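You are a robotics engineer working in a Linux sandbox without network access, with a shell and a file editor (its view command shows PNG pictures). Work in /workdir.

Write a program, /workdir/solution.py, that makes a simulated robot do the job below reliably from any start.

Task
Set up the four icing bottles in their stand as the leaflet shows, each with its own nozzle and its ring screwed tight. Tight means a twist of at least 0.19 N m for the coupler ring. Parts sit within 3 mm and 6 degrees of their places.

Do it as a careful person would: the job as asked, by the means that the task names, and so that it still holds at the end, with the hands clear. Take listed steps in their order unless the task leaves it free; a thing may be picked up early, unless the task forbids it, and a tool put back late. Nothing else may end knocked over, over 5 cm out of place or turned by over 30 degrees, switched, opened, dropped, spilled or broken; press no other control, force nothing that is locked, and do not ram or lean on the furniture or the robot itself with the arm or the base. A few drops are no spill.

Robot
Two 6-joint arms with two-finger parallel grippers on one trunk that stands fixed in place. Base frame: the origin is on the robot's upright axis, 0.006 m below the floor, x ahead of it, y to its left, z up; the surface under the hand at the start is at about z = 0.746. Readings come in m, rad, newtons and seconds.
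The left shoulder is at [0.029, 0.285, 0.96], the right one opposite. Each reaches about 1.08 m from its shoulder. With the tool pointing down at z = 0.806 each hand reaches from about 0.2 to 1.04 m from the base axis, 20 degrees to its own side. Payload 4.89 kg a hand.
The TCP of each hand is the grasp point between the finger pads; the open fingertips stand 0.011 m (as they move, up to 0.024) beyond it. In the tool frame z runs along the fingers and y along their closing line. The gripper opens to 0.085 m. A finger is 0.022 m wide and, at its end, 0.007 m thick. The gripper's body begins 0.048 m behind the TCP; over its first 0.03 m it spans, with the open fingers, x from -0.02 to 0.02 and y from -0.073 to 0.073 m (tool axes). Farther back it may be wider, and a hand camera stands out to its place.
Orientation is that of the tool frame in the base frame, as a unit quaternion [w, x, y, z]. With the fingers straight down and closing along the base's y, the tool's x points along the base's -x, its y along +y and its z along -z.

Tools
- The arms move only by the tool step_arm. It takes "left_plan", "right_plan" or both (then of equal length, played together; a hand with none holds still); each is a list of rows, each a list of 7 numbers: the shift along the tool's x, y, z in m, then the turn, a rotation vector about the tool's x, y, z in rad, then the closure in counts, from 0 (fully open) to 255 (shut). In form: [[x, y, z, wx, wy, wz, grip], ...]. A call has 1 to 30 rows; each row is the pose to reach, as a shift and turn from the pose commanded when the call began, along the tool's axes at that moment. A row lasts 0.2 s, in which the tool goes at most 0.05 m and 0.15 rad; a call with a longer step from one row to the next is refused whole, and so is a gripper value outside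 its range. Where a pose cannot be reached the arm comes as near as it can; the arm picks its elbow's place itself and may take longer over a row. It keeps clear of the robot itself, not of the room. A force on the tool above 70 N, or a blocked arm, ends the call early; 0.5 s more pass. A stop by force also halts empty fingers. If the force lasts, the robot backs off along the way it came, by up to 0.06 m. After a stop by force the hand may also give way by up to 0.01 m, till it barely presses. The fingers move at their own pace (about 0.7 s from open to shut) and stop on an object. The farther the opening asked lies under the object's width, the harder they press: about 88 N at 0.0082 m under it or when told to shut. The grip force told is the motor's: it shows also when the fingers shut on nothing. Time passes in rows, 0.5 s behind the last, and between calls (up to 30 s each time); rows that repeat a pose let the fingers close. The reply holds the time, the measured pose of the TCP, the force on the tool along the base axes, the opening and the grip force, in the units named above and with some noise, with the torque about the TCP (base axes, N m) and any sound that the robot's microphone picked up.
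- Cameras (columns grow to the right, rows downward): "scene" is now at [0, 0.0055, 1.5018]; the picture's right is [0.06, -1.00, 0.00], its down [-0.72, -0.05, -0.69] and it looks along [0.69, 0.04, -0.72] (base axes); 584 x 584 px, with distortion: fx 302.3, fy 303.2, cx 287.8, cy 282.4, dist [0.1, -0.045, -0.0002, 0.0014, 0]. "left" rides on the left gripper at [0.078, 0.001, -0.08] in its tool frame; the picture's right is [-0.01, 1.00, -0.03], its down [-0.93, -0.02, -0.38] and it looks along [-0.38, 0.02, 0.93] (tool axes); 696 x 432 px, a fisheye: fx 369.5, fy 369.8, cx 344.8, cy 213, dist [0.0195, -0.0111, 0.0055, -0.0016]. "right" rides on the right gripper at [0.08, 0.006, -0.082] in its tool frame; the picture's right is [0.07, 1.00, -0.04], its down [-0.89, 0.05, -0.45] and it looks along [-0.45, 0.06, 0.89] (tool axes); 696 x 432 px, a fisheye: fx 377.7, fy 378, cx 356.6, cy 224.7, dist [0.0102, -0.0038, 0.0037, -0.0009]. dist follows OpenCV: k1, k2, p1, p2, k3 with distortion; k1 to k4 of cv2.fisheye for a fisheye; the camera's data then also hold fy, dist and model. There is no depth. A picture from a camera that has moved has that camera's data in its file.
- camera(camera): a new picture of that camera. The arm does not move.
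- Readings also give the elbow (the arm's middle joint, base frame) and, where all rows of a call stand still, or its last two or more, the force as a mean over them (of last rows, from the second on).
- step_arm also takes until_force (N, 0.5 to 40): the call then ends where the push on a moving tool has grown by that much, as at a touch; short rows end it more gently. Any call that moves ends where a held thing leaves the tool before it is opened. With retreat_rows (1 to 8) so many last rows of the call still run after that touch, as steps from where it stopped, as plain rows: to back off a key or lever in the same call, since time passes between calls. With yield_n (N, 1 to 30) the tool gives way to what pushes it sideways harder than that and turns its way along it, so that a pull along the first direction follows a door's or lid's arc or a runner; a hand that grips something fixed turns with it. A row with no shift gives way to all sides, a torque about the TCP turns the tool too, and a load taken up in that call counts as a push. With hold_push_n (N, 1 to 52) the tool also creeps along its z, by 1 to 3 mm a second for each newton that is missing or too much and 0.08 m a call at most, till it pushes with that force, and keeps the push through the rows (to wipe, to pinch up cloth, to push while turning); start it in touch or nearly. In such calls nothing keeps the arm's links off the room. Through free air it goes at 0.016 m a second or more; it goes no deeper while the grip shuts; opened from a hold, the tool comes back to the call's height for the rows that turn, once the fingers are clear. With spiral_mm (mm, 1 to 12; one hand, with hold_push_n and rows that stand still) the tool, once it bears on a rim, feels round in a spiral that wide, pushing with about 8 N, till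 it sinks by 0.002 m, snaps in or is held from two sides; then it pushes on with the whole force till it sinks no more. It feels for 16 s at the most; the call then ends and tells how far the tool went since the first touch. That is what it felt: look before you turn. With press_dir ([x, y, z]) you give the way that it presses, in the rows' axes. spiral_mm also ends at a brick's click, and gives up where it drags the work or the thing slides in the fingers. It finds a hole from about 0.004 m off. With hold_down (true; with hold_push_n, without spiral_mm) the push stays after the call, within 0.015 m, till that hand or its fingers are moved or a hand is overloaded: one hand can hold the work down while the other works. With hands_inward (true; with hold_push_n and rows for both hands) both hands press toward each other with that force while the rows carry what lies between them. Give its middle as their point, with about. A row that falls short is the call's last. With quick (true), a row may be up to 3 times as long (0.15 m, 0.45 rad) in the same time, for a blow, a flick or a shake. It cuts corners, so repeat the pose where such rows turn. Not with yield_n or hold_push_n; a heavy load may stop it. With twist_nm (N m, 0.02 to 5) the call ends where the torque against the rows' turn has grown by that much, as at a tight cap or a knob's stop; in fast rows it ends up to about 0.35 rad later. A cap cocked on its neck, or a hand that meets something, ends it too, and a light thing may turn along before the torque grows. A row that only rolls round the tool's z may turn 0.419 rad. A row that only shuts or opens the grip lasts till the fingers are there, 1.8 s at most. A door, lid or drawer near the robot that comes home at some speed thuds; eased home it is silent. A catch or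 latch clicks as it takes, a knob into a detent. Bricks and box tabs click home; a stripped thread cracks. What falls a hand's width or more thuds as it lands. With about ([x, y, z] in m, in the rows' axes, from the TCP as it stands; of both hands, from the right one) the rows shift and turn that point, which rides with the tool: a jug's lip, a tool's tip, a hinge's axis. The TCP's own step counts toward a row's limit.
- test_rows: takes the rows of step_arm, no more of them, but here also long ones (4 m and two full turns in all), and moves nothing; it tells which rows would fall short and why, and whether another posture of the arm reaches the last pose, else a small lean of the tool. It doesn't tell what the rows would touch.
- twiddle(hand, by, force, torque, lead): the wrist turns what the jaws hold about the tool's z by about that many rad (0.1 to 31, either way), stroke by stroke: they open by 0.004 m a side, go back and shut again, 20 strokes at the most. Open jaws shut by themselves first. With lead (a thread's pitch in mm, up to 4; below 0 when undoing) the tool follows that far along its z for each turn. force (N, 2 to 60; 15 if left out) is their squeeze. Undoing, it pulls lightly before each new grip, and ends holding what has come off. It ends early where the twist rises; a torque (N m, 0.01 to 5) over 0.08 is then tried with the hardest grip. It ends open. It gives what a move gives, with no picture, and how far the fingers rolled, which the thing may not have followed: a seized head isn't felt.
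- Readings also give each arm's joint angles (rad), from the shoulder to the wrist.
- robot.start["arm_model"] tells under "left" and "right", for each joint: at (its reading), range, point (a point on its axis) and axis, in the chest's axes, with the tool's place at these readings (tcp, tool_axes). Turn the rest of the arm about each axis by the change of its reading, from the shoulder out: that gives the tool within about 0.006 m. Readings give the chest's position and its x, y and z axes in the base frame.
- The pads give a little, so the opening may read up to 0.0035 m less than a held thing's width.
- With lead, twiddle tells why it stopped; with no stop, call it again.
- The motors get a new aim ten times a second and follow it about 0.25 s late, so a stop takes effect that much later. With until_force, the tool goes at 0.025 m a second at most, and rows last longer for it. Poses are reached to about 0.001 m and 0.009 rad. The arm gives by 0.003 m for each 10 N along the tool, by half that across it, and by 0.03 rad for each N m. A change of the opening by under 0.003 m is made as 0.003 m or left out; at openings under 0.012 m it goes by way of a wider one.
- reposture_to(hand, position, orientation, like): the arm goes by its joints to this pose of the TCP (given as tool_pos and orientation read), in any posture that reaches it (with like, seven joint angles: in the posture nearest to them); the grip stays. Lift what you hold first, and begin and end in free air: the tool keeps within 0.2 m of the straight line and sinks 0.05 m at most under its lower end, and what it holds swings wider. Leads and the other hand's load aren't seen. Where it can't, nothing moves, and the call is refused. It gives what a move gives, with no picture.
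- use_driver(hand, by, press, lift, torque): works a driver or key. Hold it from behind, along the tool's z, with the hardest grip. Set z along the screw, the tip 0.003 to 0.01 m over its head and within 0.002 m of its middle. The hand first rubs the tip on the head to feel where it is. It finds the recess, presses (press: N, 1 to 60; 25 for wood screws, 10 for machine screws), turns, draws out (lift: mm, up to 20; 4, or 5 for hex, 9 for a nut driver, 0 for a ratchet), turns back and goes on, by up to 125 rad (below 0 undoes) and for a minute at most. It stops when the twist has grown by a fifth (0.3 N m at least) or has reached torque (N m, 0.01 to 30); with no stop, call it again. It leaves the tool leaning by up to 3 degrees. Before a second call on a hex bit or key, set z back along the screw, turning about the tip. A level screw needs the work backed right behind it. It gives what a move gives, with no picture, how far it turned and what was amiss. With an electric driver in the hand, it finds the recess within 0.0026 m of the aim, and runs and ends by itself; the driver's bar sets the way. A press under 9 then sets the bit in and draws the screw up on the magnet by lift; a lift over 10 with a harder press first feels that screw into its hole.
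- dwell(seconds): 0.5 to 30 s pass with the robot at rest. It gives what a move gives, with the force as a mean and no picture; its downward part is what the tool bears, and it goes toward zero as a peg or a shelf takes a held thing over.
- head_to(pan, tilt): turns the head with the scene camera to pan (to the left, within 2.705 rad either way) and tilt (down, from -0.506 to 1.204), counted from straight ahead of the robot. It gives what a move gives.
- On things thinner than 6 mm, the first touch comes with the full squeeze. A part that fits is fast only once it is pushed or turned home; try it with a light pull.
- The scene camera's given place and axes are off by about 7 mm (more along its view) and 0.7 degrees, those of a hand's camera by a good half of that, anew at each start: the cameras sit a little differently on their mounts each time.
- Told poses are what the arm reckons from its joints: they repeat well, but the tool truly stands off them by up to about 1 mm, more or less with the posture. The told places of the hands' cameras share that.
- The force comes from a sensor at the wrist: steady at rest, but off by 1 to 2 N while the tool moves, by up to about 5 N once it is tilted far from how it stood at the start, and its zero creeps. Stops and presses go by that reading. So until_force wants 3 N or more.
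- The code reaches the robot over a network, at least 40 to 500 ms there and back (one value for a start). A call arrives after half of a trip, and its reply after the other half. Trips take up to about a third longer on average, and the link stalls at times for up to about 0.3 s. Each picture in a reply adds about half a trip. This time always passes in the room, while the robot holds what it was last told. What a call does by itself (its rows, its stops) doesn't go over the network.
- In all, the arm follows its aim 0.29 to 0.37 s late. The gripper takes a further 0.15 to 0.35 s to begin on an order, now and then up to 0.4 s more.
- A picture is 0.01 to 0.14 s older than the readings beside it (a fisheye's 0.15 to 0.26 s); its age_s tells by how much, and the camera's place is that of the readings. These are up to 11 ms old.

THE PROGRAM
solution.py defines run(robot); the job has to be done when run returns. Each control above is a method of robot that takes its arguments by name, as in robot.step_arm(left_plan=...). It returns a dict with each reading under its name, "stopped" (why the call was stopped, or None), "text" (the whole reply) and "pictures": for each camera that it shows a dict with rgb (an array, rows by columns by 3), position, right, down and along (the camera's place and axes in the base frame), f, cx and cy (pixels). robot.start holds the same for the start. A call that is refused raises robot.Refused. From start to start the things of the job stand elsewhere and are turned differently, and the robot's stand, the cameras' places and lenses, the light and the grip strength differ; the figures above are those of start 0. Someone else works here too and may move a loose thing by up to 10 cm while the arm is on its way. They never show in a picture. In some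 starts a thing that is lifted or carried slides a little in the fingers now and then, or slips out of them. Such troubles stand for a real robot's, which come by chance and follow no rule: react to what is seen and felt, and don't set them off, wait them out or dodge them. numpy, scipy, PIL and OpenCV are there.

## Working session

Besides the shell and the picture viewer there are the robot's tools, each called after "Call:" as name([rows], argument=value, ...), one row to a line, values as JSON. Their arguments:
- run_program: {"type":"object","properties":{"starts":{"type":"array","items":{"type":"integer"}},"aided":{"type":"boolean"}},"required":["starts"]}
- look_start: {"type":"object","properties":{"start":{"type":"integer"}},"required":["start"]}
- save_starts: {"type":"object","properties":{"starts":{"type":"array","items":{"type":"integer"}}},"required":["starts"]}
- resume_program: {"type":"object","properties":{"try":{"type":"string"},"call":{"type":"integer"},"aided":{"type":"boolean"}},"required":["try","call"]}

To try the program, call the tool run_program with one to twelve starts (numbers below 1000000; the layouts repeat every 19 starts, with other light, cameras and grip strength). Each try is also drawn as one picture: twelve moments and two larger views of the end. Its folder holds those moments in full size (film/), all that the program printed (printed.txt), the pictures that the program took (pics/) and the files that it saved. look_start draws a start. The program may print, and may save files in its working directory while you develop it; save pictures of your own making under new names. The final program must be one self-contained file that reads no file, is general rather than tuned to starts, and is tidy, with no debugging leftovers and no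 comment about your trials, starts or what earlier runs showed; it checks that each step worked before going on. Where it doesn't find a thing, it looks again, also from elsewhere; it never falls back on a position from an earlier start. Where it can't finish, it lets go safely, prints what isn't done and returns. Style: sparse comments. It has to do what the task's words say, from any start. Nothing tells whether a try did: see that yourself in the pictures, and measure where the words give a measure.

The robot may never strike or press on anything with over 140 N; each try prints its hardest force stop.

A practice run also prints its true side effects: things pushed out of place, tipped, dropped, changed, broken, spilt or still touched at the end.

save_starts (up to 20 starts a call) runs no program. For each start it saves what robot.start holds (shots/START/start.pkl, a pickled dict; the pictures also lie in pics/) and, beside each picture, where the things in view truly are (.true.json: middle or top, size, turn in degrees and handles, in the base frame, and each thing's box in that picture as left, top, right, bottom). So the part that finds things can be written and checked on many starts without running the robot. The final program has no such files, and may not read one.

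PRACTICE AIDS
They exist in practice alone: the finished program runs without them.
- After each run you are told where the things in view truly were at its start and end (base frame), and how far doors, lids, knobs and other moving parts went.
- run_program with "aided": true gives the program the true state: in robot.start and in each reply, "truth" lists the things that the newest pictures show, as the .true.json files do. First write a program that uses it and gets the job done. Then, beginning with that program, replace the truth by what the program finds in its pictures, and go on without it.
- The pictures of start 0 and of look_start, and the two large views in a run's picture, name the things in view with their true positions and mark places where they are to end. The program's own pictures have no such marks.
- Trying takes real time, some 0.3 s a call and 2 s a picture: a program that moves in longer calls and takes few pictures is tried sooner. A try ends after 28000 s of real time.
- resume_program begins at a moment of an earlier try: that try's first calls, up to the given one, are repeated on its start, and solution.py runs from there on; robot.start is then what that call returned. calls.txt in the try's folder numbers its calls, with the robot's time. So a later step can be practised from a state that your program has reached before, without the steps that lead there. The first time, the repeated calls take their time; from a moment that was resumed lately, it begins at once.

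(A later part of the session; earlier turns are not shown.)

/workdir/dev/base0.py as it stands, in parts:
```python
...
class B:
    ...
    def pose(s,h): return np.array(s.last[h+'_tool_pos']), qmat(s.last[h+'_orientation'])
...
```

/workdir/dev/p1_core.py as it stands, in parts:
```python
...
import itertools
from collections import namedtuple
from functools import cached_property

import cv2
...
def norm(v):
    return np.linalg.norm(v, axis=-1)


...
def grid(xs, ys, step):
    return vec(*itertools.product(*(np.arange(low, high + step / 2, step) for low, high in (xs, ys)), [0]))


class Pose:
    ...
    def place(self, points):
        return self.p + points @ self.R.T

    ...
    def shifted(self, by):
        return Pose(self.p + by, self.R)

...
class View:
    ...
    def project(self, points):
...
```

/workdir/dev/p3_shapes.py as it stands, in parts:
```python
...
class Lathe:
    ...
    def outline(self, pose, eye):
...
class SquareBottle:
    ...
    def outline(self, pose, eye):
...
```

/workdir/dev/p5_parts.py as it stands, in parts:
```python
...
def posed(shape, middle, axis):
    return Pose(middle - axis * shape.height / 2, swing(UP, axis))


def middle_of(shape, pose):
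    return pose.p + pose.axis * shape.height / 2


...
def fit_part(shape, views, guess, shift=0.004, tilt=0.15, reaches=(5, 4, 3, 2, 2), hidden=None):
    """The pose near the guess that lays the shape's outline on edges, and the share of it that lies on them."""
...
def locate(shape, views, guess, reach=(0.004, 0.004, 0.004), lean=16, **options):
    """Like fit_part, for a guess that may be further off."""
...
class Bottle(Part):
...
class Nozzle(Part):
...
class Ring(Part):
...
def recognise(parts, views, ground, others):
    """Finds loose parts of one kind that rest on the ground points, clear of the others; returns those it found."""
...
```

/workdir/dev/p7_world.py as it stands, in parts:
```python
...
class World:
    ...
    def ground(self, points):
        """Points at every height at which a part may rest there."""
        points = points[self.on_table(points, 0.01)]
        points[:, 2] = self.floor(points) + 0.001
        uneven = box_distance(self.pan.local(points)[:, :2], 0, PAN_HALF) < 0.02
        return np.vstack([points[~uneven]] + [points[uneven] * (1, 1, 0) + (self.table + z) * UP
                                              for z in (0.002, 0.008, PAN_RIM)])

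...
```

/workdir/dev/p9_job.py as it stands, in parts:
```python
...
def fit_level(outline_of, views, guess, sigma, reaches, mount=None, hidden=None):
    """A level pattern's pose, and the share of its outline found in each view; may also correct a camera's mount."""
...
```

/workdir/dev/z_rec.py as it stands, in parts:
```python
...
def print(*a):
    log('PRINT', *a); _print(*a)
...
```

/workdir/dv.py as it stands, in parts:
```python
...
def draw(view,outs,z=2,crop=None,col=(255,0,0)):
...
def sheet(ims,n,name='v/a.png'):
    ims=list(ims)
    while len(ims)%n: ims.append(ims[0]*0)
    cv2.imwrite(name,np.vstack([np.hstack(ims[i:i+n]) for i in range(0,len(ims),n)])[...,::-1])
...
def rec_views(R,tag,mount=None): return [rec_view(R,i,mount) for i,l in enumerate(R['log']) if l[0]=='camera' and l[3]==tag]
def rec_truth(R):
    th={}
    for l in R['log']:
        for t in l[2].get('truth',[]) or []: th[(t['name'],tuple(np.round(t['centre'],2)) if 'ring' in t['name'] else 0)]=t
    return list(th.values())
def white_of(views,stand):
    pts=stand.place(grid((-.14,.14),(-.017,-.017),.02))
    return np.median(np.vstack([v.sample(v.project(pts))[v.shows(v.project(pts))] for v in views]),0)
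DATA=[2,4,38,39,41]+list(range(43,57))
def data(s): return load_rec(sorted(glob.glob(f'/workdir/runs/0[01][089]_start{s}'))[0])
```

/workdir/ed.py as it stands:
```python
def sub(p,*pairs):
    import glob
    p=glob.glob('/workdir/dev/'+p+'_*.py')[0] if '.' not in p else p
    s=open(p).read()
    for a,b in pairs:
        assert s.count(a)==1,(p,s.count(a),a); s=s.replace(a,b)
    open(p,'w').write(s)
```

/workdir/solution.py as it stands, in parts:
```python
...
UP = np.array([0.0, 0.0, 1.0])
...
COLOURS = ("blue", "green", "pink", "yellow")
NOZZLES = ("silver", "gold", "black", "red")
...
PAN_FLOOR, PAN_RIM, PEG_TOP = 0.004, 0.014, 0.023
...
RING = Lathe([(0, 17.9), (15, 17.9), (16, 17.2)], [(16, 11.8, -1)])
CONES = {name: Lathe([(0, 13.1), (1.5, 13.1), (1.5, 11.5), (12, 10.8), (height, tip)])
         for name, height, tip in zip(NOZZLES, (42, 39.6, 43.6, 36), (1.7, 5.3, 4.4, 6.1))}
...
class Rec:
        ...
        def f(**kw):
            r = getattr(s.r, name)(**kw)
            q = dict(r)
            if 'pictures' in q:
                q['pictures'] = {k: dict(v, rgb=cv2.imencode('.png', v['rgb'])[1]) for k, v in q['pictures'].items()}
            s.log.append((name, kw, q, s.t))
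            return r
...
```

```bash
cd /workdir && cat dev/p9_job.py dev/z_rec.py
```

```text
# Moving about and looking

def fit_level(outline_of, views, guess, sigma, reaches, mount=None, hidden=None):
    """A level pattern's pose, and the share of its outline found in each view; may also correct a camera's mount."""
    def outlines(x):
        if mount is not None:
            mount[:] = x[4:]
        *outline, used = outline_of(Pose(x[:3], yawed(x[3])))
        return [(view, (*outline, used & ~covered)) for view, covered in zip(views, covers)]

    points = outline_of(guess)[0]
    covers = [hidden(points, view.eye) if hidden else np.zeros(len(points), bool) for view in views]
    start = [*guess.p, guess.yaw]
    if mount is not None:
        start, sigma = start + [0] * 6, [*sigma] + [0.003] * 3 + [0.007] * 3
    x, support = fit_edges(outlines, start, sigma, reaches)
    return Pose(x[:3], yawed(x[3])), support[:, 0] / np.maximum(support[:, 1], 15)


class Surveyor:
    def __init__(self, robot):
        self.link = Link(robot)
        self.left, self.right = self.arms = [Arm(self.link, side) for side in ("left", "right")]
        self.world = World(self.arms)
        self.world.scene = View(self.link.state["pictures"]["scene"], np.zeros(6))

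    def other(self, arm):
        return self.left if arm is self.right else self.right

    def go(self, arm, goal):
        rows = self.world.route(arm, goal, max(arm.asked, arm.opening))
        if rows is None:
            raise Stuck(f"the {arm.side} hand has no clear way")
        stopped = arm.follow(rows)
        if stopped:
            raise Stuck(f"the {arm.side} hand was stopped: {stopped}")

    def park(self, arm):
        rest = self.world.rest(arm)
        if norm(arm.tool.p - rest.p) > 0.03:
            self.go(arm, rest)

    def tour(self, arm, tools):
        """Pictures from these poses, nearest first."""
        def way(tool):
            return norm(tool.p - arm.tool.p) / 0.3 + norm(Posture(arm, tool).angles - Posture(arm, arm.tool).angles)

        views, tools = [], list(tools)
        while tools:
            tools.sort(key=way)
            rows = self.world.route(arm, tools.pop(0), max(arm.asked, arm.opening))
            if rows is not None and not arm.follow(rows + rows[-1:]):
                if arm.asked < OPEN:
                    arm.grip(OPEN)
                views.append(arm.picture())
        return views

    def circle(self, arm, target, distance, count):
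        """Pictures of one place, with the hand turned as many ways as it can be."""
        self.park(self.other(arm))
        tools = self.world.viewpoints(arm, target, distance, (-0.3, 0, 0.3))
        chosen = sorted(tools, key=lambda tool: norm(rotvec(tool.R.T @ arm.tool.R)))[:1]
        while 0 < len(chosen) < count:
            chosen.append(max(tools, key=lambda tool: min(norm(rotvec(tool.R.T @ c.R) * (2, 2, 1)) for c in chosen)))
        return self.tour(arm, chosen)

    def read_scene(self):
        world = self.world
        world.wall = spot_wall(world.scene, world.table) or world.wall
        world.leaflet = spot_leaflet(world.scene, world.table) or world.leaflet
        world.pan = spot_pan(world.scene, world.table) or world.pan

    def look_around(self):
        world = self.world
        for pan in (0.0, 0.3, -0.3, None):
            self.read_scene()
            world.stand = spot_stand([world.scene], world.table)
            if all((world.wall, world.leaflet, world.pan, world.stand)):
                return
            if pan is not None:
                self.link.call("head_to", pan=pan, tilt=0.85)
                world.scene = View(self.link.call("camera", camera="scene")["pictures"]["scene"], world.scene.mount)
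        raise Stuck("the stand, the nozzle pan and the leaflet are not all in sight")

    def calibrate(self, arm):
        """Measures the empty stand, and with it the table's height and how the hand's camera sits and sees white."""
        world = self.world
        for _ in range(4):
            arm.mount[:] = 0
            views = self.circle(arm, world.stand.p, 0.26, 5)
            world.stand = spot_stand(views, world.table, around(world.stand, 0.15)) or world.stand
            for pockets in (0, 1, -1) if len(views) > 3 else ():
                guess = world.stand.shifted(pockets * POCKET_PITCH * world.stand.R[:, 0])
                stand, support = fit_level(stand_outline, views, guess, (0.01, 0.01, 0.01, 0.03),
                                           (12, 12, 8, 5, 3, 2, 2), arm.mount)
                log("calibrate", arm.side, stand.p, np.degrees(stand.yaw), support)
                if support.mean() > 0.87 and support.min() > 0.6:
                    world.stand, world.table = stand, stand.p[2] - STAND_HEIGHT
                    plain = [view.project(stand.place(grid((-0.14, 0.14), (-0.017, -0.017), 0.02))) for view in views]
                    arm.white = np.median(np.vstack([v.sample(p)[v.shows(p)] for v, p in zip(views, plain)]), 0)
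                    return
        raise Stuck("the stand cannot be measured")

    def correct_scene(self):
        def outlines(x):
            self.world.scene.mount[:] = x
            return [(self.world.scene, stand_outline(self.world.stand))]

        _, support = fit_edges(outlines, np.zeros(6), [0.006, 0.006, 0.01] + [0.012] * 3, (10, 8, 6, 4, 3, 2, 2))
        if support[0, 0] > 0.85 * support[0, 1]:
            self.world.doubt = 0.02
        else:
            self.world.scene.mount[:] = 0
        self.read_scene()

    def find_stand(self, arm):
        """Looks for the stand again, and takes what is seated in it along."""
        world = self.world
        views = self.circle(arm, world.stand.p, 0.33, 3)
        fits = [fit_level(stand_outline, views, guess, (0.01, 0.01, 0.0005, 0.03), (12, 8, 5, 3, 2))
                for guess in (world.stand, spot_stand(views, world.table, around(world.stand, 0.15))) if guess and views]
        if fits:
            world.move_stand(max(fits, key=lambda fit: fit[1].mean())[0])

    def survey(self, frame, xs, ys, kinds, wanted=3.5):
        """Looks over a patch of the table for the loose parts of these kinds."""
        world = self.world
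        area = frame.place(grid(xs, ys, 0.03))
        area = area[world.on_table(area, 0.06) & (area[:, 0] > 0.25)]
        if not len(area):
            return
        area[:, 2] = world.table + (0.06 if Bottle in kinds else 0.015)
        arm = self.left if area[:, 1].mean() > world.stand.p[1] else self.right
        self.park(self.other(arm))
        views = self.tour(arm, world.coverage(arm, area, wanted, 0.3 if Bottle in kinds else 0.26))
        if not views:
            return
        pan, support = fit_level(mat_outline, views, world.pan, (0.02, 0.02, 0.0001, 0.1), (16, 12, 8, 5, 3, 2))
        if np.median(support) > 0.7:
            world.pan = pan
        ground = world.ground(frame.place(grid(np.add(xs, (-0.03, 0.03)), np.add(ys, (-0.03, 0.03)), 0.003)))
        certain = [part for part in world.parts if part.seated]
        for kind in kinds:
            loose = [part for part in world.parts if isinstance(part, kind) and not part.seated]
            if loose:
                certain += recognise(loose, views, ground, certain)
        log("survey", len(views), "views; pan %.2f" % np.median(support), *[f"\n   {p} {p.middle} {np.degrees(p.pose.tilt):.0f}" for p in certain if not p.seated])

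    def search(self, part):
        """Looks for a missing part where it was last, then further round, then over the whole table."""
        world = self.world
        near = world.pan.p if part.last_seen is None else part.last_seen
        patches = sorted(world.wall.place(grid((-0.25, 0.15), (-1.02, -0.22), 0.4)), key=lambda p: norm(p - near))
        for middle, reach in [(near, 0.11), (near, 0.22)] * (part.last_seen is not None) + [(p, 0.2) for p in patches]:
            self.survey(Pose(middle, world.wall.R), (-reach, reach), (-reach, reach),
                        (Bottle,) if isinstance(part, Bottle) else (Ring, Nozzle))
            if part.pose is not None:
                return
        raise Missing(f"{part} is nowhere to be seen")

    def get_bearings(self):
        world = self.world
        self.look_around()
        self.calibrate(self.right)
        self.correct_scene()
        self.survey(world.pan, (-0.17, 0.13), (-0.23, 0.16), (Ring, Nozzle), 4)
        self.calibrate(self.left)
        self.survey(world.wall, (-0.36, 0.21), (-0.48, -0.12), (Bottle,), 2.5)
        for part in world.parts:
            if part.pose is None:
                with suppress(Missing):
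                    self.search(part)
        world.unknown_below = 0.0


# The job

class Job(Surveyor):
    def __init__(self, robot):
        super().__init__(robot)
        self.bottles = [Bottle(colour, BOTTLE) for colour in COLOURS]
        self.nozzles = [Nozzle(metal, CONES[metal]) for metal in NOZZLES]
        self.rings = [Ring("white", RING) for _ in COLOURS]
        self.world.parts = self.bottles + self.nozzles + self.rings
        self.tight = [False] * 4
        self.busy = self.left

    def seat_of(self, part):
        k = self.world.parts.index(part) % 4
        if isinstance(part, Bottle):
            return self.world.stand @ Pose([POCKET_X[k], POCKET_Y, POCKET_FLOOR - STAND_HEIGHT], np.eye(3))
        return self.bottles[k].pose @ Pose((NECK_TOP if isinstance(part, Nozzle) else RING_START) * UP, np.eye(3))

    def measure_seat(self, part, views):
        """Measures what the part goes into or onto; tells whether it is where it was thought to be."""
        world, k = self.world, self.world.parts.index(part) % 4
        if isinstance(part, Bottle):
            stand, support = fit_level(stand_outline, views, world.stand, (0.002, 0.002, 0.0002, 0.005), (6, 4, 3, 2),
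                                       hidden=world.hider())
            log("stand", (stand.p - world.stand.p) * 1e3, support)
            if support.mean() > 0.6:
                world.move_stand(stand)
            return support.mean() > 0.6
        bottle, nozzle = self.bottles[k], self.nozzles[k]
        shape, own = (NECK, (bottle,)) if part is nozzle else (CAPPED[nozzle.tint], (bottle, nozzle))
        pose, support = fit_part(shape, views, bottle.pose, vec(0.002, 0.002, 0.0001), 0.002, (8, 6, 4, 3, 2), world.hider(*own))
        log("neck", (pose.p - bottle.pose.p) * 1e3, support)
        if support > 0.4:
            shift = pose.place(NECK_TOP * UP) - bottle.pose.place(NECK_TOP * UP)
            for piece in world.parts[k::4]:
                if piece.seated:
                    piece.pose = piece.pose.shifted(shift)
        return support > 0.4

    def confirm(self, arm, part):
        """Looks at a part just before taking it, since it may have been moved."""
        upright = part.pose.tilt < 0.01
        pose, support = locate(part.shape, [arm.picture()], part.pose, vec(0.002, 0.002, 0), 0 if upright else 8,
                               shift=vec(0.003, 0.003, 0.0001), tilt=0.005 if upright else 0.03,
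                               hidden=self.world.hider(part))
        log("confirm", (middle_of(part.shape, pose) - part.middle) * 1e3, np.degrees(between(pose.axis, part.pose.axis)), support)
        if support > 0.5:
            part.rest_at(pose)
        elif part.last_seen is None or norm(part.last_seen - part.middle) > 0.002:
            part.lose()
            raise Stuck(f"{part} is no longer where it was")

    def pick(self, part, plan):
        arm = self.busy = plan.arm
        self.park(self.other(arm))
        part.pose = part.pose.spun(plan.spin)
        arm.asked = plan.opening
        self.go(arm, (part.pose @ plan.grasp).backed(HOVER))
        self.confirm(arm, part)
        tool = part.pose @ plan.grasp
        blocked = arm.line(tool.backed(0.03), until_force=5) or arm.line(tool, until_force=5)
        log("descended", tool.local(arm.tool.p) * 1e3, blocked, arm.reading("force"))
        if norm(arm.tool.p - tool.p) < 0.003:
            if not blocked:
                arm.settle(tool, until_force=5)
            arm.grip(plan.width - part.squeeze)
            log("gripped", arm.opening, arm.reading("finger_force"), arm.reading("force"))
            if arm.gripping and arm.opening < plan.width + 0.004:
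                arm.load, arm.held = part, plan.grasp.inverse()
                arm.line(tool.shifted(0.03 * UP), 0.012)
                return
            arm.grip(plan.opening)
        arm.line(tool.backed(HOVER), 0.015)
        part.failed_grasps.append(tool.R)
        part.lose()
        raise Stuck(f"the fingers did not get {part}")

    def aim(self, arm, goal):
        """The pose of the tool that puts its load at the goal."""
        now = arm.tool @ arm.held
        R = swing(now.axis, goal.axis) if between(now.axis, goal.axis) > 0.03 else np.eye(3)
        if isinstance(arm.load, Bottle) and goal.tilt < 0.1:
            R = yawed(wrap(goal.yaw - heading(R @ arm.tool.R[:, 1]), np.pi / 2)) @ R
        return Pose(goal.p, R @ now.R) @ arm.held.inverse()

    def carry(self, arm, goal):
        """Takes the load over the goal and sees how it lies in the fingers; returns that picture."""
        part = arm.load
        above = goal.shifted(part.clearing * UP) @ arm.held.inverse()
        if between(above.place(arm.camera.p) - above.p, UP) < 0.45:
            above = above.shifted(-0.03 * unit(above.R[:, 0] * (1, 1, 0)))
        self.go(arm, above)
        view = arm.picture()
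        pose, support = locate(part.shape, [view], view.tool @ arm.held, vec(0.006, 0.006, 0.006), 16, shift=0.001, tilt=0.1)
        held = view.tool.inverse() @ pose
        log("in hand", (held.p - arm.held.p) * 1e3, np.degrees(between(held.axis, arm.held.axis)), support)
        if support > 0.45:
            arm.held = held
        part.pose = view.tool @ arm.held
        return view

    def lower(self, arm, goal, entry):
        """Lowers the load till it bears on something, and returns how far over the goal that is."""
        tool = self.aim(arm, goal)
        ready = tool.shifted((entry + 0.008) * UP)
        if not (arm.line(ready, until_force=5) or arm.settle(ready, until_force=5)):
            arm.line(tool.shifted(-0.006 * UP), 0.004, until_force=4)
        log("lowered", (arm.tool.p - tool.p) * 1e3, arm.reading("force"))
        return arm.tool.p[2] - tool.p[2]

    def release(self, arm):
        arm.load.pose, arm.load = arm.tool @ arm.held, None
        arm.grip(arm.opening + 0.012)
        arm.line(arm.tool.backed(HOVER + 0.01), 0.015, rest=2)

    def set_down(self, arm, goal):
        part = arm.load
        self.carry(arm, goal)
        self.lower(arm, goal, 0.01)
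        self.release(arm)
        self.inspect(arm, part, goal)

    def inspect(self, arm, part, guess):
        """Measures a part from several sides."""
        views = self.circle(arm, middle_of(part.shape, guess), 0.22, 3)
        pose, support = locate(part.shape, views, guess, vec(0.014, 0.014, 0.014), 32, hidden=self.world.hider(part))
        log("inspect", (pose.p - guess.p) * 1e3, np.degrees(pose.tilt), support)
        if support < 0.5:
            part.lose(guess.p)
            raise Stuck(f"{part} is not where it was let go")
        part.rest_at(pose)
        return views

    def sits(self, part, pose):
        seat = self.seat_of(part)
        log("sits", (pose.p - seat.p) * 1e3, np.degrees(between(pose.axis, seat.axis)))
        return norm(pose.p - seat.p) < 0.0025 and between(pose.axis, seat.axis) < np.radians(5)

    def check_seated(self, arm, part):
        part.pose, view = self.seat_of(part), arm.picture()
        self.measure_seat(part, [view])
        pose, support = fit_part(part.shape, [view], self.seat_of(part), vec(0.003, 0.003, 0.0002), 0.05, (8, 6, 4, 3, 2),
                                 self.world.hider(part))
        log("seated?", support)
        if support > 0.5 and self.sits(part, pose):
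            part.pose = self.seat_of(part)
        else:
            self.measure_seat(part, self.inspect(arm, part, self.seat_of(part).shifted(0.005 * UP)))
            if not self.sits(part, part.pose):
                raise Stuck(f"{part} does not sit in its place")
        part.seated = True

    def insert(self, arm, goal):
        part = arm.load
        if not self.measure_seat(part, [self.carry(arm, goal)]):
            self.find_stand(self.other(arm))
            self.park(self.other(arm))
            self.measure_seat(part, [self.carry(arm, Pose(self.seat_of(part).p, goal.R))])
        if self.lower(arm, self.seat_of(part), part.entry) > 0.0035:
            arm.feel_in()
        self.release(arm)
        self.check_seated(arm, part)

    def try_seating(self, part):
        world, seat = self.world, self.seat_of(part)
        if part.pose is None:
            self.search(part)
        step = 90 if isinstance(part, Bottle) else 15
        plan = plan_move(world, part, [seat.spun(a) for a in np.radians(np.arange(0, 360, step))], self.busy)
        direct = plan is not None
        plan = plan or plan_relay(world, part, self.busy)
        if plan is None:
            part.lose()
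            raise Stuck(f"neither hand can get at {part}")
        log("PLAN", part, direct, plan.arm.side, "cost %.1f beta %.0f open %.3f tilt %.0f" % (plan.cost, np.degrees(np.arctan2(-plan.grasp.axis[0], -plan.grasp.axis[2])), plan.opening, np.degrees(part.pose.tilt)))
        self.pick(part, plan)
        (self.insert if direct else self.set_down)(plan.arm, plan.goal)

    def put_aside(self):
        """Sets down whatever a hand still holds."""
        for arm in self.arms:
            if arm.load:
                with suppress(Stuck):
                    self.carry(arm, plan_landing(self.world, arm))
            if arm.load:
                with suppress(Stuck):
                    arm.line(arm.tool.shifted((self.world.table - arm.tool.p[2]) * UP), until_force=4)
                    part = arm.load
                    self.release(arm)
                    part.lose()

    def seat(self, part):
        for _ in range(8):
            try:
                self.try_seating(part)
            except Missing:
                raise
            except Stuck as trouble:
                print(f"Trying again: {trouble}.")
                self.put_aside()
            if part.seated:
                return
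        raise Stuck(f"{part} could not be put in its place")

    def screw(self, arm):
        """Turns the ring between the fingers home; tells whether it then bears the twist."""
        rolled = 0.0
        for _ in range(5):
            reply = self.link.call("twiddle", hand=arm.side, by=max(22 - rolled, 4.0), force=15, torque=TWIST, lead=THREAD_PITCH)
            rolled += abs(reply.get("fingers rolled", 0))
            log("twiddle", rolled, reply["stopped"], arm.tool.p, arm.reading("force"))
            if reply["stopped"] or rolled > 28:
                break
        arm.grip(Ring.width - 0.008)
        before, start = arm.reading("torque")[2], arm.tool
        arm.follow([start.spun(0.012 * k) for k in range(1, 31)], twist_nm=TWIST - 0.02)
        twist = arm.reading("torque")[2] - before
        log("twist", twist, rotvec(start.R.T @ arm.tool.R), arm.opening, arm.reading("force"))
        gripping = arm.gripping
        arm.grip(Ring.width + 0.014)
        return gripping and twist > TIGHT + 0.03

    def tighten(self, ring):
        plan = plan_turning(self.world, ring, self.busy)
        if plan is None:
            raise Stuck("neither hand can turn the ring")
        arm = self.busy = plan.arm
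        self.park(self.other(arm))
        arm.asked = plan.opening
        self.go(arm, (ring.pose.spun(plan.spin) @ plan.grasp).backed(HOVER + 0.01))
        self.measure_seat(ring, [arm.picture()])
        tool = ring.pose.spun(plan.spin) @ plan.grasp
        held = not (arm.line(tool, until_force=5) or arm.settle(tool)) and self.screw(arm)
        arm.line(arm.tool.backed(HOVER + 0.02), 0.015, rest=2)
        ring.pose = home = self.seat_of(ring).shifted((RING_HOME - RING_START) * UP)
        view = arm.picture()
        self.measure_seat(ring, [view])
        pose, support = locate(RING, [view], ring.pose, vec(0, 0, 0.01), 0, shift=vec(0.0001, 0.0001, 0.005), tilt=0.03,
                               hidden=self.world.hider(ring))
        log("home?", (pose.p - ring.pose.p) * 1e3, np.degrees(pose.tilt), support)
        return held and support > 0.45 and abs(pose.p[2] - home.p[2]) < 0.003

    def work(self):
        self.get_bearings()
        for part in self.bottles + self.nozzles:
            self.seat(part)
        for k, ring in enumerate(self.rings):
            self.seat(ring)
            self.tight[k] = self.tighten(ring)

    def finish(self):
        if self.world.unknown_below == 0:
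            self.put_aside()
            for arm in (self.busy, self.other(self.busy)):
                with suppress(Stuck):
                    self.park(arm)
        undone = [f"{part} is not in its place" for part in self.bottles + self.nozzles if not part.seated]
        undone += [f"the ring of {bottle} is not tight" for bottle, tight in zip(self.bottles, self.tight) if not tight]
        print("Not done: " + "; ".join(undone) + "." if undone else "All four bottles are set up.")


def run(robot):
    job = Job(robot)
    try:
        job.work()
    except Stuck as trouble:
        print(f"Stopping: {trouble}.")
    finally:
        job.finish()


# ---- dev-only recorder
import pickle, time, traceback
class Rec:
    def __init__(s, robot):
        s.r = robot; s.start = robot.start; s.Refused = robot.Refused; s.log = []; s.lines = []
    def __getattr__(s, name):
        def f(**kw):
            try:
                r = getattr(s.r, name)(**kw)
            except s.Refused as e:
                s.log.append((name, kw, dict(refused=str(e)), '')); raise
            q = dict(r)
            if 'pictures' in q:
                q['pictures'] = {k: dict(v, rgb=cv2.imencode('.png', v['rgb'])[1]) for k, v in q['pictures'].items()}
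            s.log.append((name, kw, q, ''))
            return r
        return f
_run = run
_print = print
def log(*a):
    REC.lines.append('[%d] ' % len(REC.log) + ' '.join('%.3f' % x if isinstance(x, float) else str(x.round(4 if np.abs(x).max() < 1.3 else 1)) if isinstance(x, np.ndarray) else str(x) for x in a))
def print(*a):
    log('PRINT', *a); _print(*a)
_init = Job.__init__
def _keep(self, robot):
    global JOB
    JOB = self; _init(self, robot)
Job.__init__ = _keep
def run(robot):
    global REC
    np.set_printoptions(precision=4, suppress=True, linewidth=170)
    REC = Rec(robot); t0 = time.time()
    try:
        _run(REC)
    except Exception:
        print(traceback.format_exc())
    finally:
        log('cpu %.0f wall %.0f' % (time.process_time(), time.time() - t0))
        open('log.txt', 'w').write('\n'.join(REC.lines) + '\n')
        for k in range(0, len(REC.log), 150):
            pickle.dump(REC.log[k:k + 150], open('log%02d.pkl' % (k // 150), 'wb'))
        pickle.dump(dict(start=robot.start, log=[], kept=dict(mounts={a.side: a.mount for a in JOB.arms}, whites={a.side: a.white for a in JOB.arms})), open('rec.pkl', 'wb'))
```

```bash
cd /workdir && cat dv.py ed.py fake.py t6.py; ls runs/010_start55 runs/006_start0
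```

```text
import pickle,glob
for f in sorted(glob.glob('/workdir/dev/p[0-9]*_*.py')): exec(open(f).read())
def draw(view,outs,z=2,crop=None,col=(255,0,0)):
    im=cv2.resize(view.rgb,None,fx=z,fy=z,interpolation=cv2.INTER_CUBIC)
    for o in outs:
        P=o[0][o[3]] if isinstance(o,tuple) else o
        for u in view.project(P):
            cv2.circle(im,tuple(np.round(((u+.5)*z-.5)*4).astype(int).tolist()),3,col,-1,cv2.LINE_AA,2)
    if crop is not None:
        c,s=crop; u=((view.project(np.array(c))+.5)*z).astype(int); s=s*z
        im=cv2.copyMakeBorder(im,s,s,s,s,cv2.BORDER_CONSTANT); u=np.clip(u,0,view.size.astype(int)*z-1); im=im[u[1]:u[1]+2*s,u[0]:u[0]+2*s]
    return im[::-1,::-1] if view.fisheye else im
def sheet(ims,n,name='v/a.png'):
    ims=list(ims)
    while len(ims)%n: ims.append(ims[0]*0)
    cv2.imwrite(name,np.vstack([np.hstack(ims[i:i+n]) for i in range(0,len(ims),n)])[...,::-1])
np.set_printoptions(precision=4,suppress=True,linewidth=170)
import json
log=print
def truth_of(s):
    th={}
    for c in ['scene','left','right']:
        for t in json.load(open(f'/workdir/shots/{s}/pics/000_{c}.true.json'))['things']: th[(t['name'],tuple(t['centre']))]=t
    return list(th.values())
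def load_rec(d):
    if isinstance(d,int): d=sorted(glob.glob(f'/workdir/runs/*_start{d}'))[-1]
    R=pickle.load(open(d+'/rec.pkl','rb')); R['dir']=d
    for f in sorted(glob.glob(d+'/log??.pkl')): R['log']+=pickle.load(open(f,'rb'))
    return R
def rec_view(R,i,mount=None):
    name,kw,q,tag=R['log'][i]; c=kw['camera']; p=dict(q['pictures'][c]); p['rgb']=cv2.imdecode(p['rgb'],-1)
    class Rb: start=R['start']
    link=Link(Rb)
    for n2,k2,q2,t2 in R['log'][:i]: link.state.update({k:v for k,v in q2.items() if k!='pictures'})
    if c=='scene': return View(p,R['kept'].get('scene_mount',np.zeros(6)))
    link.call=lambda *a,**k: dict(pictures={c:p})
    st=link.state; link.state=dict(R['start']); arm=Arm(link,c); link.state=st
    arm.mount=R['kept']['mounts'][c].copy() if mount is None else mount
    v=arm.picture(); v.truth=q.get('truth'); return v
def rec_views(R,tag,mount=None): return [rec_view(R,i,mount) for i,l in enumerate(R['log']) if l[0]=='camera' and l[3]==tag]
def rec_truth(R):
    th={}
    for l in R['log']:
        for t in l[2].get('truth',[]) or []: th[(t['name'],tuple(np.round(t['centre'],2)) if 'ring' in t['name'] else 0)]=t
    return list(th.values())
def white_of(views,stand):
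    pts=stand.place(grid((-.14,.14),(-.017,-.017),.02))
    return np.median(np.vstack([v.sample(v.project(pts))[v.shows(v.project(pts))] for v in views]),0)
DATA=[2,4,38,39,41]+list(range(43,57))
def data(s): return load_rec(sorted(glob.glob(f'/workdir/runs/0[01][089]_start{s}'))[0])
def sub(p,*pairs):
    import glob
    p=glob.glob('/workdir/dev/'+p+'_*.py')[0] if '.' not in p else p
    s=open(p).read()
    for a,b in pairs:
        assert s.count(a)==1,(p,s.count(a),a); s=s.replace(a,b)
    open(p,'w').write(s)
# kinematic stand-in for the robot, to test planning without the simulator
from dv import *
class Fake:
    class Refused(Exception): pass
    def __init__(s,n):
        s.start=pickle.load(open(f'shots/{n}/start.pkl','rb')); s.st=dict(s.start); s.rows=0
    def tag(s,t): pass
    def keep(s,d): pass
    def step_arm(s,**kw):
        for h in ('left','right'):
            if h+'_plan' in kw:
                rows=np.array(kw[h+'_plan']); s.rows+=len(rows)+3
                prev=np.zeros(7)
                for r in rows:
                    assert norm(r[:3]-prev[:3])<=0.05 and norm(rotvec(turn(prev[3:6]).T@turn(r[3:6])))<=0.15,(r,prev)
                    prev=r
                P=Pose(s.st[h+'_tool_pos'],Rotation.from_quat(np.roll(s.st[h+'_orientation'],-1)).as_matrix())@Pose(r[:3],turn(r[3:6]))
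                s.st[h+'_tool_pos']=P.p; s.st[h+'_orientation']=np.roll(Rotation.from_matrix(P.R).as_quat(),1)
        return dict(s.st,stopped=None)
    def camera(s,camera): return dict(pictures=s.start['pictures'])
if __name__=='__main__':
  import time
  for n in range(19):
    f=Fake(n); j=Job(f); w=j.world; t0=time.time()
    j.look_around(); out=[]
    for arm in j.arms:
        j.park(j.other(arm))
        tools = w.viewpoints(arm, w.stand.p, 0.26, (-0.3, 0, 0.3))
        chosen = [min(tools, key=lambda tool: norm(rotvec(tool.R.T @ DOWN)))]
        while len(chosen) < 5:
            chosen.append(max(tools, key=lambda tool: min(norm(rotvec(tool.R.T @ c.R) * (2, 2, 1)) for c in chosen)))
        out+=[len(tools),len(j.tour(arm,chosen))]
        area=(grid(w.wall.shifted(0.06 * UP), (-0.36, 0.21), (-0.48, -0.12)),2.5,.3) if arm is j.left else (grid(w.pan, (-0.17, 0.13), (-0.23, 0.16)), 4, 0.26)
        c=w.coverage(arm,*area); out+=[len(c),len(j.tour(arm,c))]
    print(n,out,f.rows*.2,round(time.time()-t0,1))
from dv import *
import time,sys
NM=dict(round='silver',star='gold',petal='black',drop='red',coupler='white',blue='blue',green='green',pink='pink',yellow='yellow')
for s in DATA[int(sys.argv[1])::2]:
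    R=data(s); T=rec_truth(R); K=R['kept']; stand=Pose(*K['stand']); pan=Pose(*K['pan'])
    TS={t['name']:t for t in T}
    if s==50: 
        stand=Pose(np.array(TS['bottle stand']['centre'])+.02*UP,stand.R)
        for tag,h in (('calL','left'),('calR','right')):
            m=np.zeros(6); fit_stand(rec_views(R,tag,m),stand,m); K['mounts'][h]=m
    V=rec_views(R,'pan'); wh=white_of(rec_views(R,'calR'),stand)
    for v in V: v.white=wh
    VB=rec_views(R,'bottles'); wh=white_of(rec_views(R,'calL'),stand)
    for v in VB: v.white=wh
    w=World([]); w.stand=stand; w.table=stand.p[2]-.04; w.wall=Pose(*K['wall']); w.leaflet=Pose(*K['leaflet'])
    x,sup=fit_edges(lambda x:[(v,mat_outline(Pose([x[0],x[1],w.table+PAN_RIM],yawed(x[2])))) for v in V],[*pan.p[:2],pan.yaw],[.02,.02,.1],(16,12,8,5,3,2))
    w.pan=Pose([x[0],x[1],w.table+PAN_RIM],yawed(x[2])); t=TS['nozzle pan']
    o='%d pan %s>%s %.1f>%.1f %.2f'%(s,((pan.p-t['centre'])[:2]*1e3).round(),((w.pan.p-t['centre'])[:2]*1e3).round(),np.degrees(pan.yaw)-t['yaw'],np.degrees(w.pan.yaw)-t['yaw'],sup[:,0].sum()/sup[:,1].sum())
    B=[Bottle(c,BOTTLE) for c in COLOURS]; N=[Nozzle(c,CONES[c]) for c in NOZZLES]; G=[Ring('white',RING) for c in NOZZLES]
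    t0=time.time()
    g=w.ground(w.pan.place(grid((-0.19, 0.15), (-0.25, 0.18),.003)))
    f=recognise(G,V,g,[]); t1=time.time(); f+=recognise(N,V,g,f); t2=time.time()
    f+=recognise(B,VB,w.ground(w.wall.place(grid((-0.42, 0.25), (-0.55, -0.08),.004))),[])
    E=[]
    for p in f:
        t=min(T,key=lambda t:norm(p.middle-t['centre'])); assert NM[t['name'].split()[0]]==p.tint,(s,p.tint,t)
        E.append((norm(p.middle-t['centre'])*1e3,abs(np.degrees(p.pose.tilt)-t['tilt'])))
    print(o,len(f),np.max(E,0).round(1),'%.0f %.0f %.0f'%(t1-t0,t2-t1,time.time()-t2),flush=True)
    pickle.dump(dict(start=R['start'],mounts=K['mounts'],w={k:(getattr(w,k).p,getattr(w,k).R) for k in ('stand','pan','wall','leaflet')},parts=[p.pose and (p.pose.p,p.pose.R) for p in B+N+G]),open(f'v/world{s}.pkl','wb'))
runs/006_start0:
calls.txt
film.png
printed.txt
recs.pkl
solution.py

runs/010_start55:
calls.txt
film.png
printed.txt
rec.pkl
solution.py
```

```bash
cd /workdir && git status 2>&1 | head -3; cat > t9.py <<'E'
from dv import *
import time,sys
for s in DATA:
    R=data(s); T=rec_truth(R); K=R['kept']; stand=Pose(*K['stand']); pan=Pose(*K['pan'])
    TS={t['name']:t for t in T}
    if s==50: 
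        stand=Pose(np.array(TS['bottle stand']['centre'])+.02*UP,stand.R)
        for tag,h in (('calL','left'),('calR','right')):
            m=np.zeros(6); fit_level(stand_outline,rec_views(R,tag,m),stand,(.01,.01,.01,.03),(12,12,8,5,3,2,2),m); K['mounts'][h]=m
    V=rec_views(R,'pan'); t=TS['nozzle pan']; pan.p[2]=stand.p[2]-.04+PAN_RIM
    o='%d pan %s %.1f'%(s,((pan.p-t['centre'])[:2]*1e3).round(),np.degrees(pan.yaw)-t['yaw'])
    t0=time.time()
    fits=[fit_level(mat_outline,V,pan.shifted(pan.R@d),(0.02,0.02,0.0001,0.1),(8,6,4,3,2)) for d in grid((-.008,.008),(-.008,.008),.008)]
    for p,sup in sorted(fits,key=lambda f:-f[1].mean())[::4]:
        o+=' | %s %.1f %.2f'%(((p.p-t['centre'])[:2]*1e3).round(),np.degrees(p.yaw)-t['yaw'],sup.mean())
    print(o,round(time.time()-t0,1),flush=True)
E
OMP_NUM_THREADS=1 python3 t9.py
```

```text
bash: line 43: git: command not found
2 pan [-4.  3.] 0.0 | [-1.  0.] 0.4 0.85 | [-1. 13.] 0.4 0.65 | [-14.  14.] 0.4 0.46 0.2
4 pan [-2.  8.] 2.0 | [0. 0.] 0.5 0.88 | [-6. 12.] 0.5 0.65 | [-5.  6.] 4.3 0.34 0.3
38 pan [-0. -5.] -1.0 | [ 2. -1.] 0.2 0.82 | [-11.  -3.] 0.2 0.64 | [-10. -10.] 0.2 0.25 0.3
39 pan [-1.  3.] 1.0 | [0. 1.] 0.3 0.86 | [-13.  -2.] 0.3 0.68 | [-15.  11.] 0.3 0.48 0.2
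41 pan [-1.  2.] 0.0 | [-0.  1.] 0.4 0.88 | [-13.   3.] 0.4 0.71 | [-11.  16.] 0.4 0.47 0.3
43 pan [-3.  0.] 1.0 | [0. 0.] 0.5 0.90 | [-12.  -4.] 0.5 0.74 | [-16.   8.] 0.5 0.49 0.3
44 pan [-8.  5.] 0.0 | [-1.  0.] -0.7 0.75 | [-13.   3.] -0.7 0.64 | [-11.  16.] -0.7 0.48 0.3
45 pan [0. 1.] 0.0 | [-0.  0.] -0.1 0.89 | [-0.  0.] -0.1 0.89 | [ 1. 13.] 0.2 0.50 0.3
46 pan [-1.  6.] 1.0 | [-1. -0.] -0.1 0.83 | [-5. -1.] -0.1 0.60 | [-16.  10.] 0.0 0.45 0.3
47 pan [-8.  4.] 1.0 | [-0. -0.] 0.3 0.89 | [-13.   1.] 0.3 0.71 | [-11.  14.] 0.2 0.49 0.3
48 pan [-3.  1.] 1.0 | [-0.  1.] -0.1 0.82 | [-13.   1.] -0.1 0.65 | [-12.  14.] -0.1 0.45 0.3
49 pan [-6. -3.] 0.0 | [-0. -2.] -0.5 0.83 | [-0. -2.] -0.5 0.82 | [-13.  -0.] -0.5 0.61 0.3
50 pan [-8.  2.] -1.0 | [-1.  1.] -0.2 0.82 | [-14.   2.] -0.2 0.66 | [-13.  15.] -0.1 0.44 0.3
51 pan [-0. -0.] 2.0 | [-1. -1.] -0.7 0.77 | [-13.  -3.] -0.7 0.57 | [-5.  6.] 4.7 0.27 0.2
52 pan [-8.  4.] -0.0 | [-0. -1.] 0.2 0.91 | [-13.  -2.] 0.2 0.70 | [-7. 11.] 0.2 0.35 0.3
53 pan [-4.  2.] -1.0 | [-0.  1.] 0.1 0.85 | [-13.  -0.] 0.1 0.67 | [-14.  13.] 0.1 0.45 0.3
54 pan [-3.  2.] -2.0 | [-0. -1.] -0.0 0.89 | [-13.  -3.] -0.0 0.65 | [-14.  11.] 0.0 0.42 0.3
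55 pan [2. 3.] 1.0 | [ 1. -0.] -0.2 0.90 | [ 1. -0.] -0.2 0.90 | [0. 5.] -0.2 0.51 0.3
56 pan [-4.  2.] 1.0 | [-1. -0.] -0.3 0.85 | [-2. 13.] -0.3 0.63 | [-15.  12.] -0.3 0.43 0.3
```

```bash
cd /workdir && python3 - <<'E'
from ed import sub
sub('p9',("""        pan, support = fit_level(mat_outline, views, world.pan, (0.02, 0.02, 0.0001, 0.1), (16, 12, 8, 5, 3, 2))
        if np.median(support) > 0.7:
""","""        pan, support = max((fit_level(mat_outline, views, world.pan.shifted(by), (0.02, 0.02, 0.0001, 0.1), (8, 6, 4, 3, 2))
                            for by in grid((-0.016, 0.016), (-0.016, 0.016), 0.008)), key=lambda fit: fit[1].mean())
        if support.mean() > 0.7:
"""))
sub('p1',("from collections import namedtuple\n","from collections import namedtuple\nfrom contextlib import suppress\n"))
E
cat > t6.py <<'E'
from dv import *
import time,sys
NM=dict(round='silver',star='gold',petal='black',drop='red',coupler='white',blue='blue',green='green',pink='pink',yellow='yellow')
def prep(s):
    R=data(s); T=rec_truth(R); K=R['kept']; stand=Pose(*K['stand']); pan=Pose(*K['pan'])
    TS={t['name']:t for t in T}
    if s==50: 
        stand=Pose(np.array(TS['bottle stand']['centre'])+.02*UP,stand.R)
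        for tag,h in (('calL','left'),('calR','right')):
            m=np.zeros(6); fit_level(stand_outline,rec_views(R,tag,m),stand,(.01,.01,.01,.03),(12,12,8,5,3,2,2),m); K['mounts'][h]=m
    V=rec_views(R,'pan'); wh=white_of(rec_views(R,'calR'),stand)
    for v in V: v.white=wh
    VB=rec_views(R,'bottles'); wh=white_of(rec_views(R,'calL'),stand)
    for v in VB: v.white=wh
    w=World([]); w.stand=stand; w.table=stand.p[2]-.04; w.wall=Pose(*K['wall']); w.leaflet=Pose(*K['leaflet']); pan.p[2]=w.table+PAN_RIM
    w.pan,sup=max((fit_level(mat_outline,V,pan.shifted(by),(0.02,0.02,0.0001,0.1),(8,6,4,3,2)) for by in grid((-.016,.016),(-.016,.016),.008)),key=lambda f:f[1].mean())
    return R,T,K,V,VB,w
if __name__=='__main__':
  for s in (DATA[int(sys.argv[1])::2] if len(sys.argv)==2 else map(int,sys.argv[2:])):
    R,T,K,V,VB,w=prep(s)
    B=[Bottle(c,BOTTLE) for c in COLOURS]; N=[Nozzle(c,CONES[c]) for c in NOZZLES]; G=[Ring('white',RING) for c in NOZZLES]
    t0=time.time()
    g=w.ground(w.pan.place(grid((-0.19, 0.15), (-0.25, 0.18),.003)))
    f=recognise(G,V,g,[]); t1=time.time(); f+=recognise(N,V,g,f); t2=time.time()
    f+=recognise(B,VB,w.ground(w.wall.place(grid((-0.42, 0.25), (-0.55, -0.08),.004))),[])
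    E=[]
    for p in f:
        t=min(T,key=lambda t:norm(p.middle-t['centre'])); assert NM[t['name'].split()[0]]==p.tint,(s,p.tint,t)
        E.append((norm(p.middle-t['centre'])*1e3,abs(np.degrees(p.pose.tilt)-t['tilt'])))
        if E[-1][0]>3 or E[-1][1]>4: print('  bad',p,p.middle,np.degrees(p.pose.tilt),t)
    print(s,len(f),np.max(E,0).round(1),'%.0f %.0f %.0f'%(t1-t0,t2-t1,time.time()-t2),flush=True)
    pickle.dump(dict(start=R['start'],mounts=K['mounts'],w={k:(getattr(w,k).p,getattr(w,k).R) for k in ('stand','pan','wall','leaflet')},parts=[p.pose and (p.pose.p,p.pose.R) for p in B+N+G]),open(f'v/world{s}.pkl','wb'))
E
export OMP_NUM_THREADS=1; (python3 t6.py x 55 50 52 &  python3 t6.py x 54 56 44 47; wait)
```

```text
54 12 [1.4 0.3] 8 10 13
  bad the white ring [ 0.5025 -0.308   0.7596] 149.5711582055449 {'name': 'coupler ring', 'centre': [0.502, -0.309, 0.76], 'size': [0.036, 0.036, 0.016], 'yaw': 106.0, 'tilt': 31, 'foot_top_z': [0.742, 0.778]}
55 12 [  2.7 118.6] 7 9 24
56 12 [2.7 0.2] 8 10 19
  bad the white ring [ 0.6846 -0.3592  0.757 ] 169.6515244022145 {'name': 'coupler ring', 'centre': [0.686, -0.359, 0.759], 'size': [0.036, 0.036, 0.016], 'yaw': -116.0, 'tilt': 0, 'foot_top_z': [0.751, 0.767]}
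50 12 [  2.8 169.7] 8 11 19
44 12 [2.5 1.4] 9 11 16
52 12 [1.9 0.1] 10 14 14
47 12 [1.2 1.3] 9 10 18
```

```bash
cd /workdir && cat > t7.py <<'E'
from t6 import *
ims=[]
for s,c in ((55,[0.502,-.309,.76]),(50,[.686,-.359,.759])):
    R,T,K,V,VB,w=prep(s)
    W=pickle.load(open(f'v/world{s}.pkl','rb'))
    P=min([Pose(*p) for p in W['parts'][8:]],key=lambda p:norm(middle_of(RING,p)-c))
    vs=sorted(V,key=lambda v:norm(v.project(np.array(c))-v.c))[:6]
    ims+=[draw(v,[],4,(c,36)) for v in vs]+[draw(v,[RING.outline(P,v.eye)],4,(c,36)) for v in vs]
    print(fit_part(RING,V,P)[1]); Q=posed(RING,middle_of(RING,P),-P.axis); f=locate(RING,V,Q); print(f[1],middle_of(RING,f[0]),np.degrees(f[0].tilt))
sheet(ims,6)
E
python3 t7.py
```

```text
0.5555555555555556
0.9021739130434783 [ 0.5023 -0.3081  0.7599] 30.91396039932011
0.59472049689441
0.8757763975155279 [ 0.6846 -0.3584  0.7586] 0.8888002143724428
```

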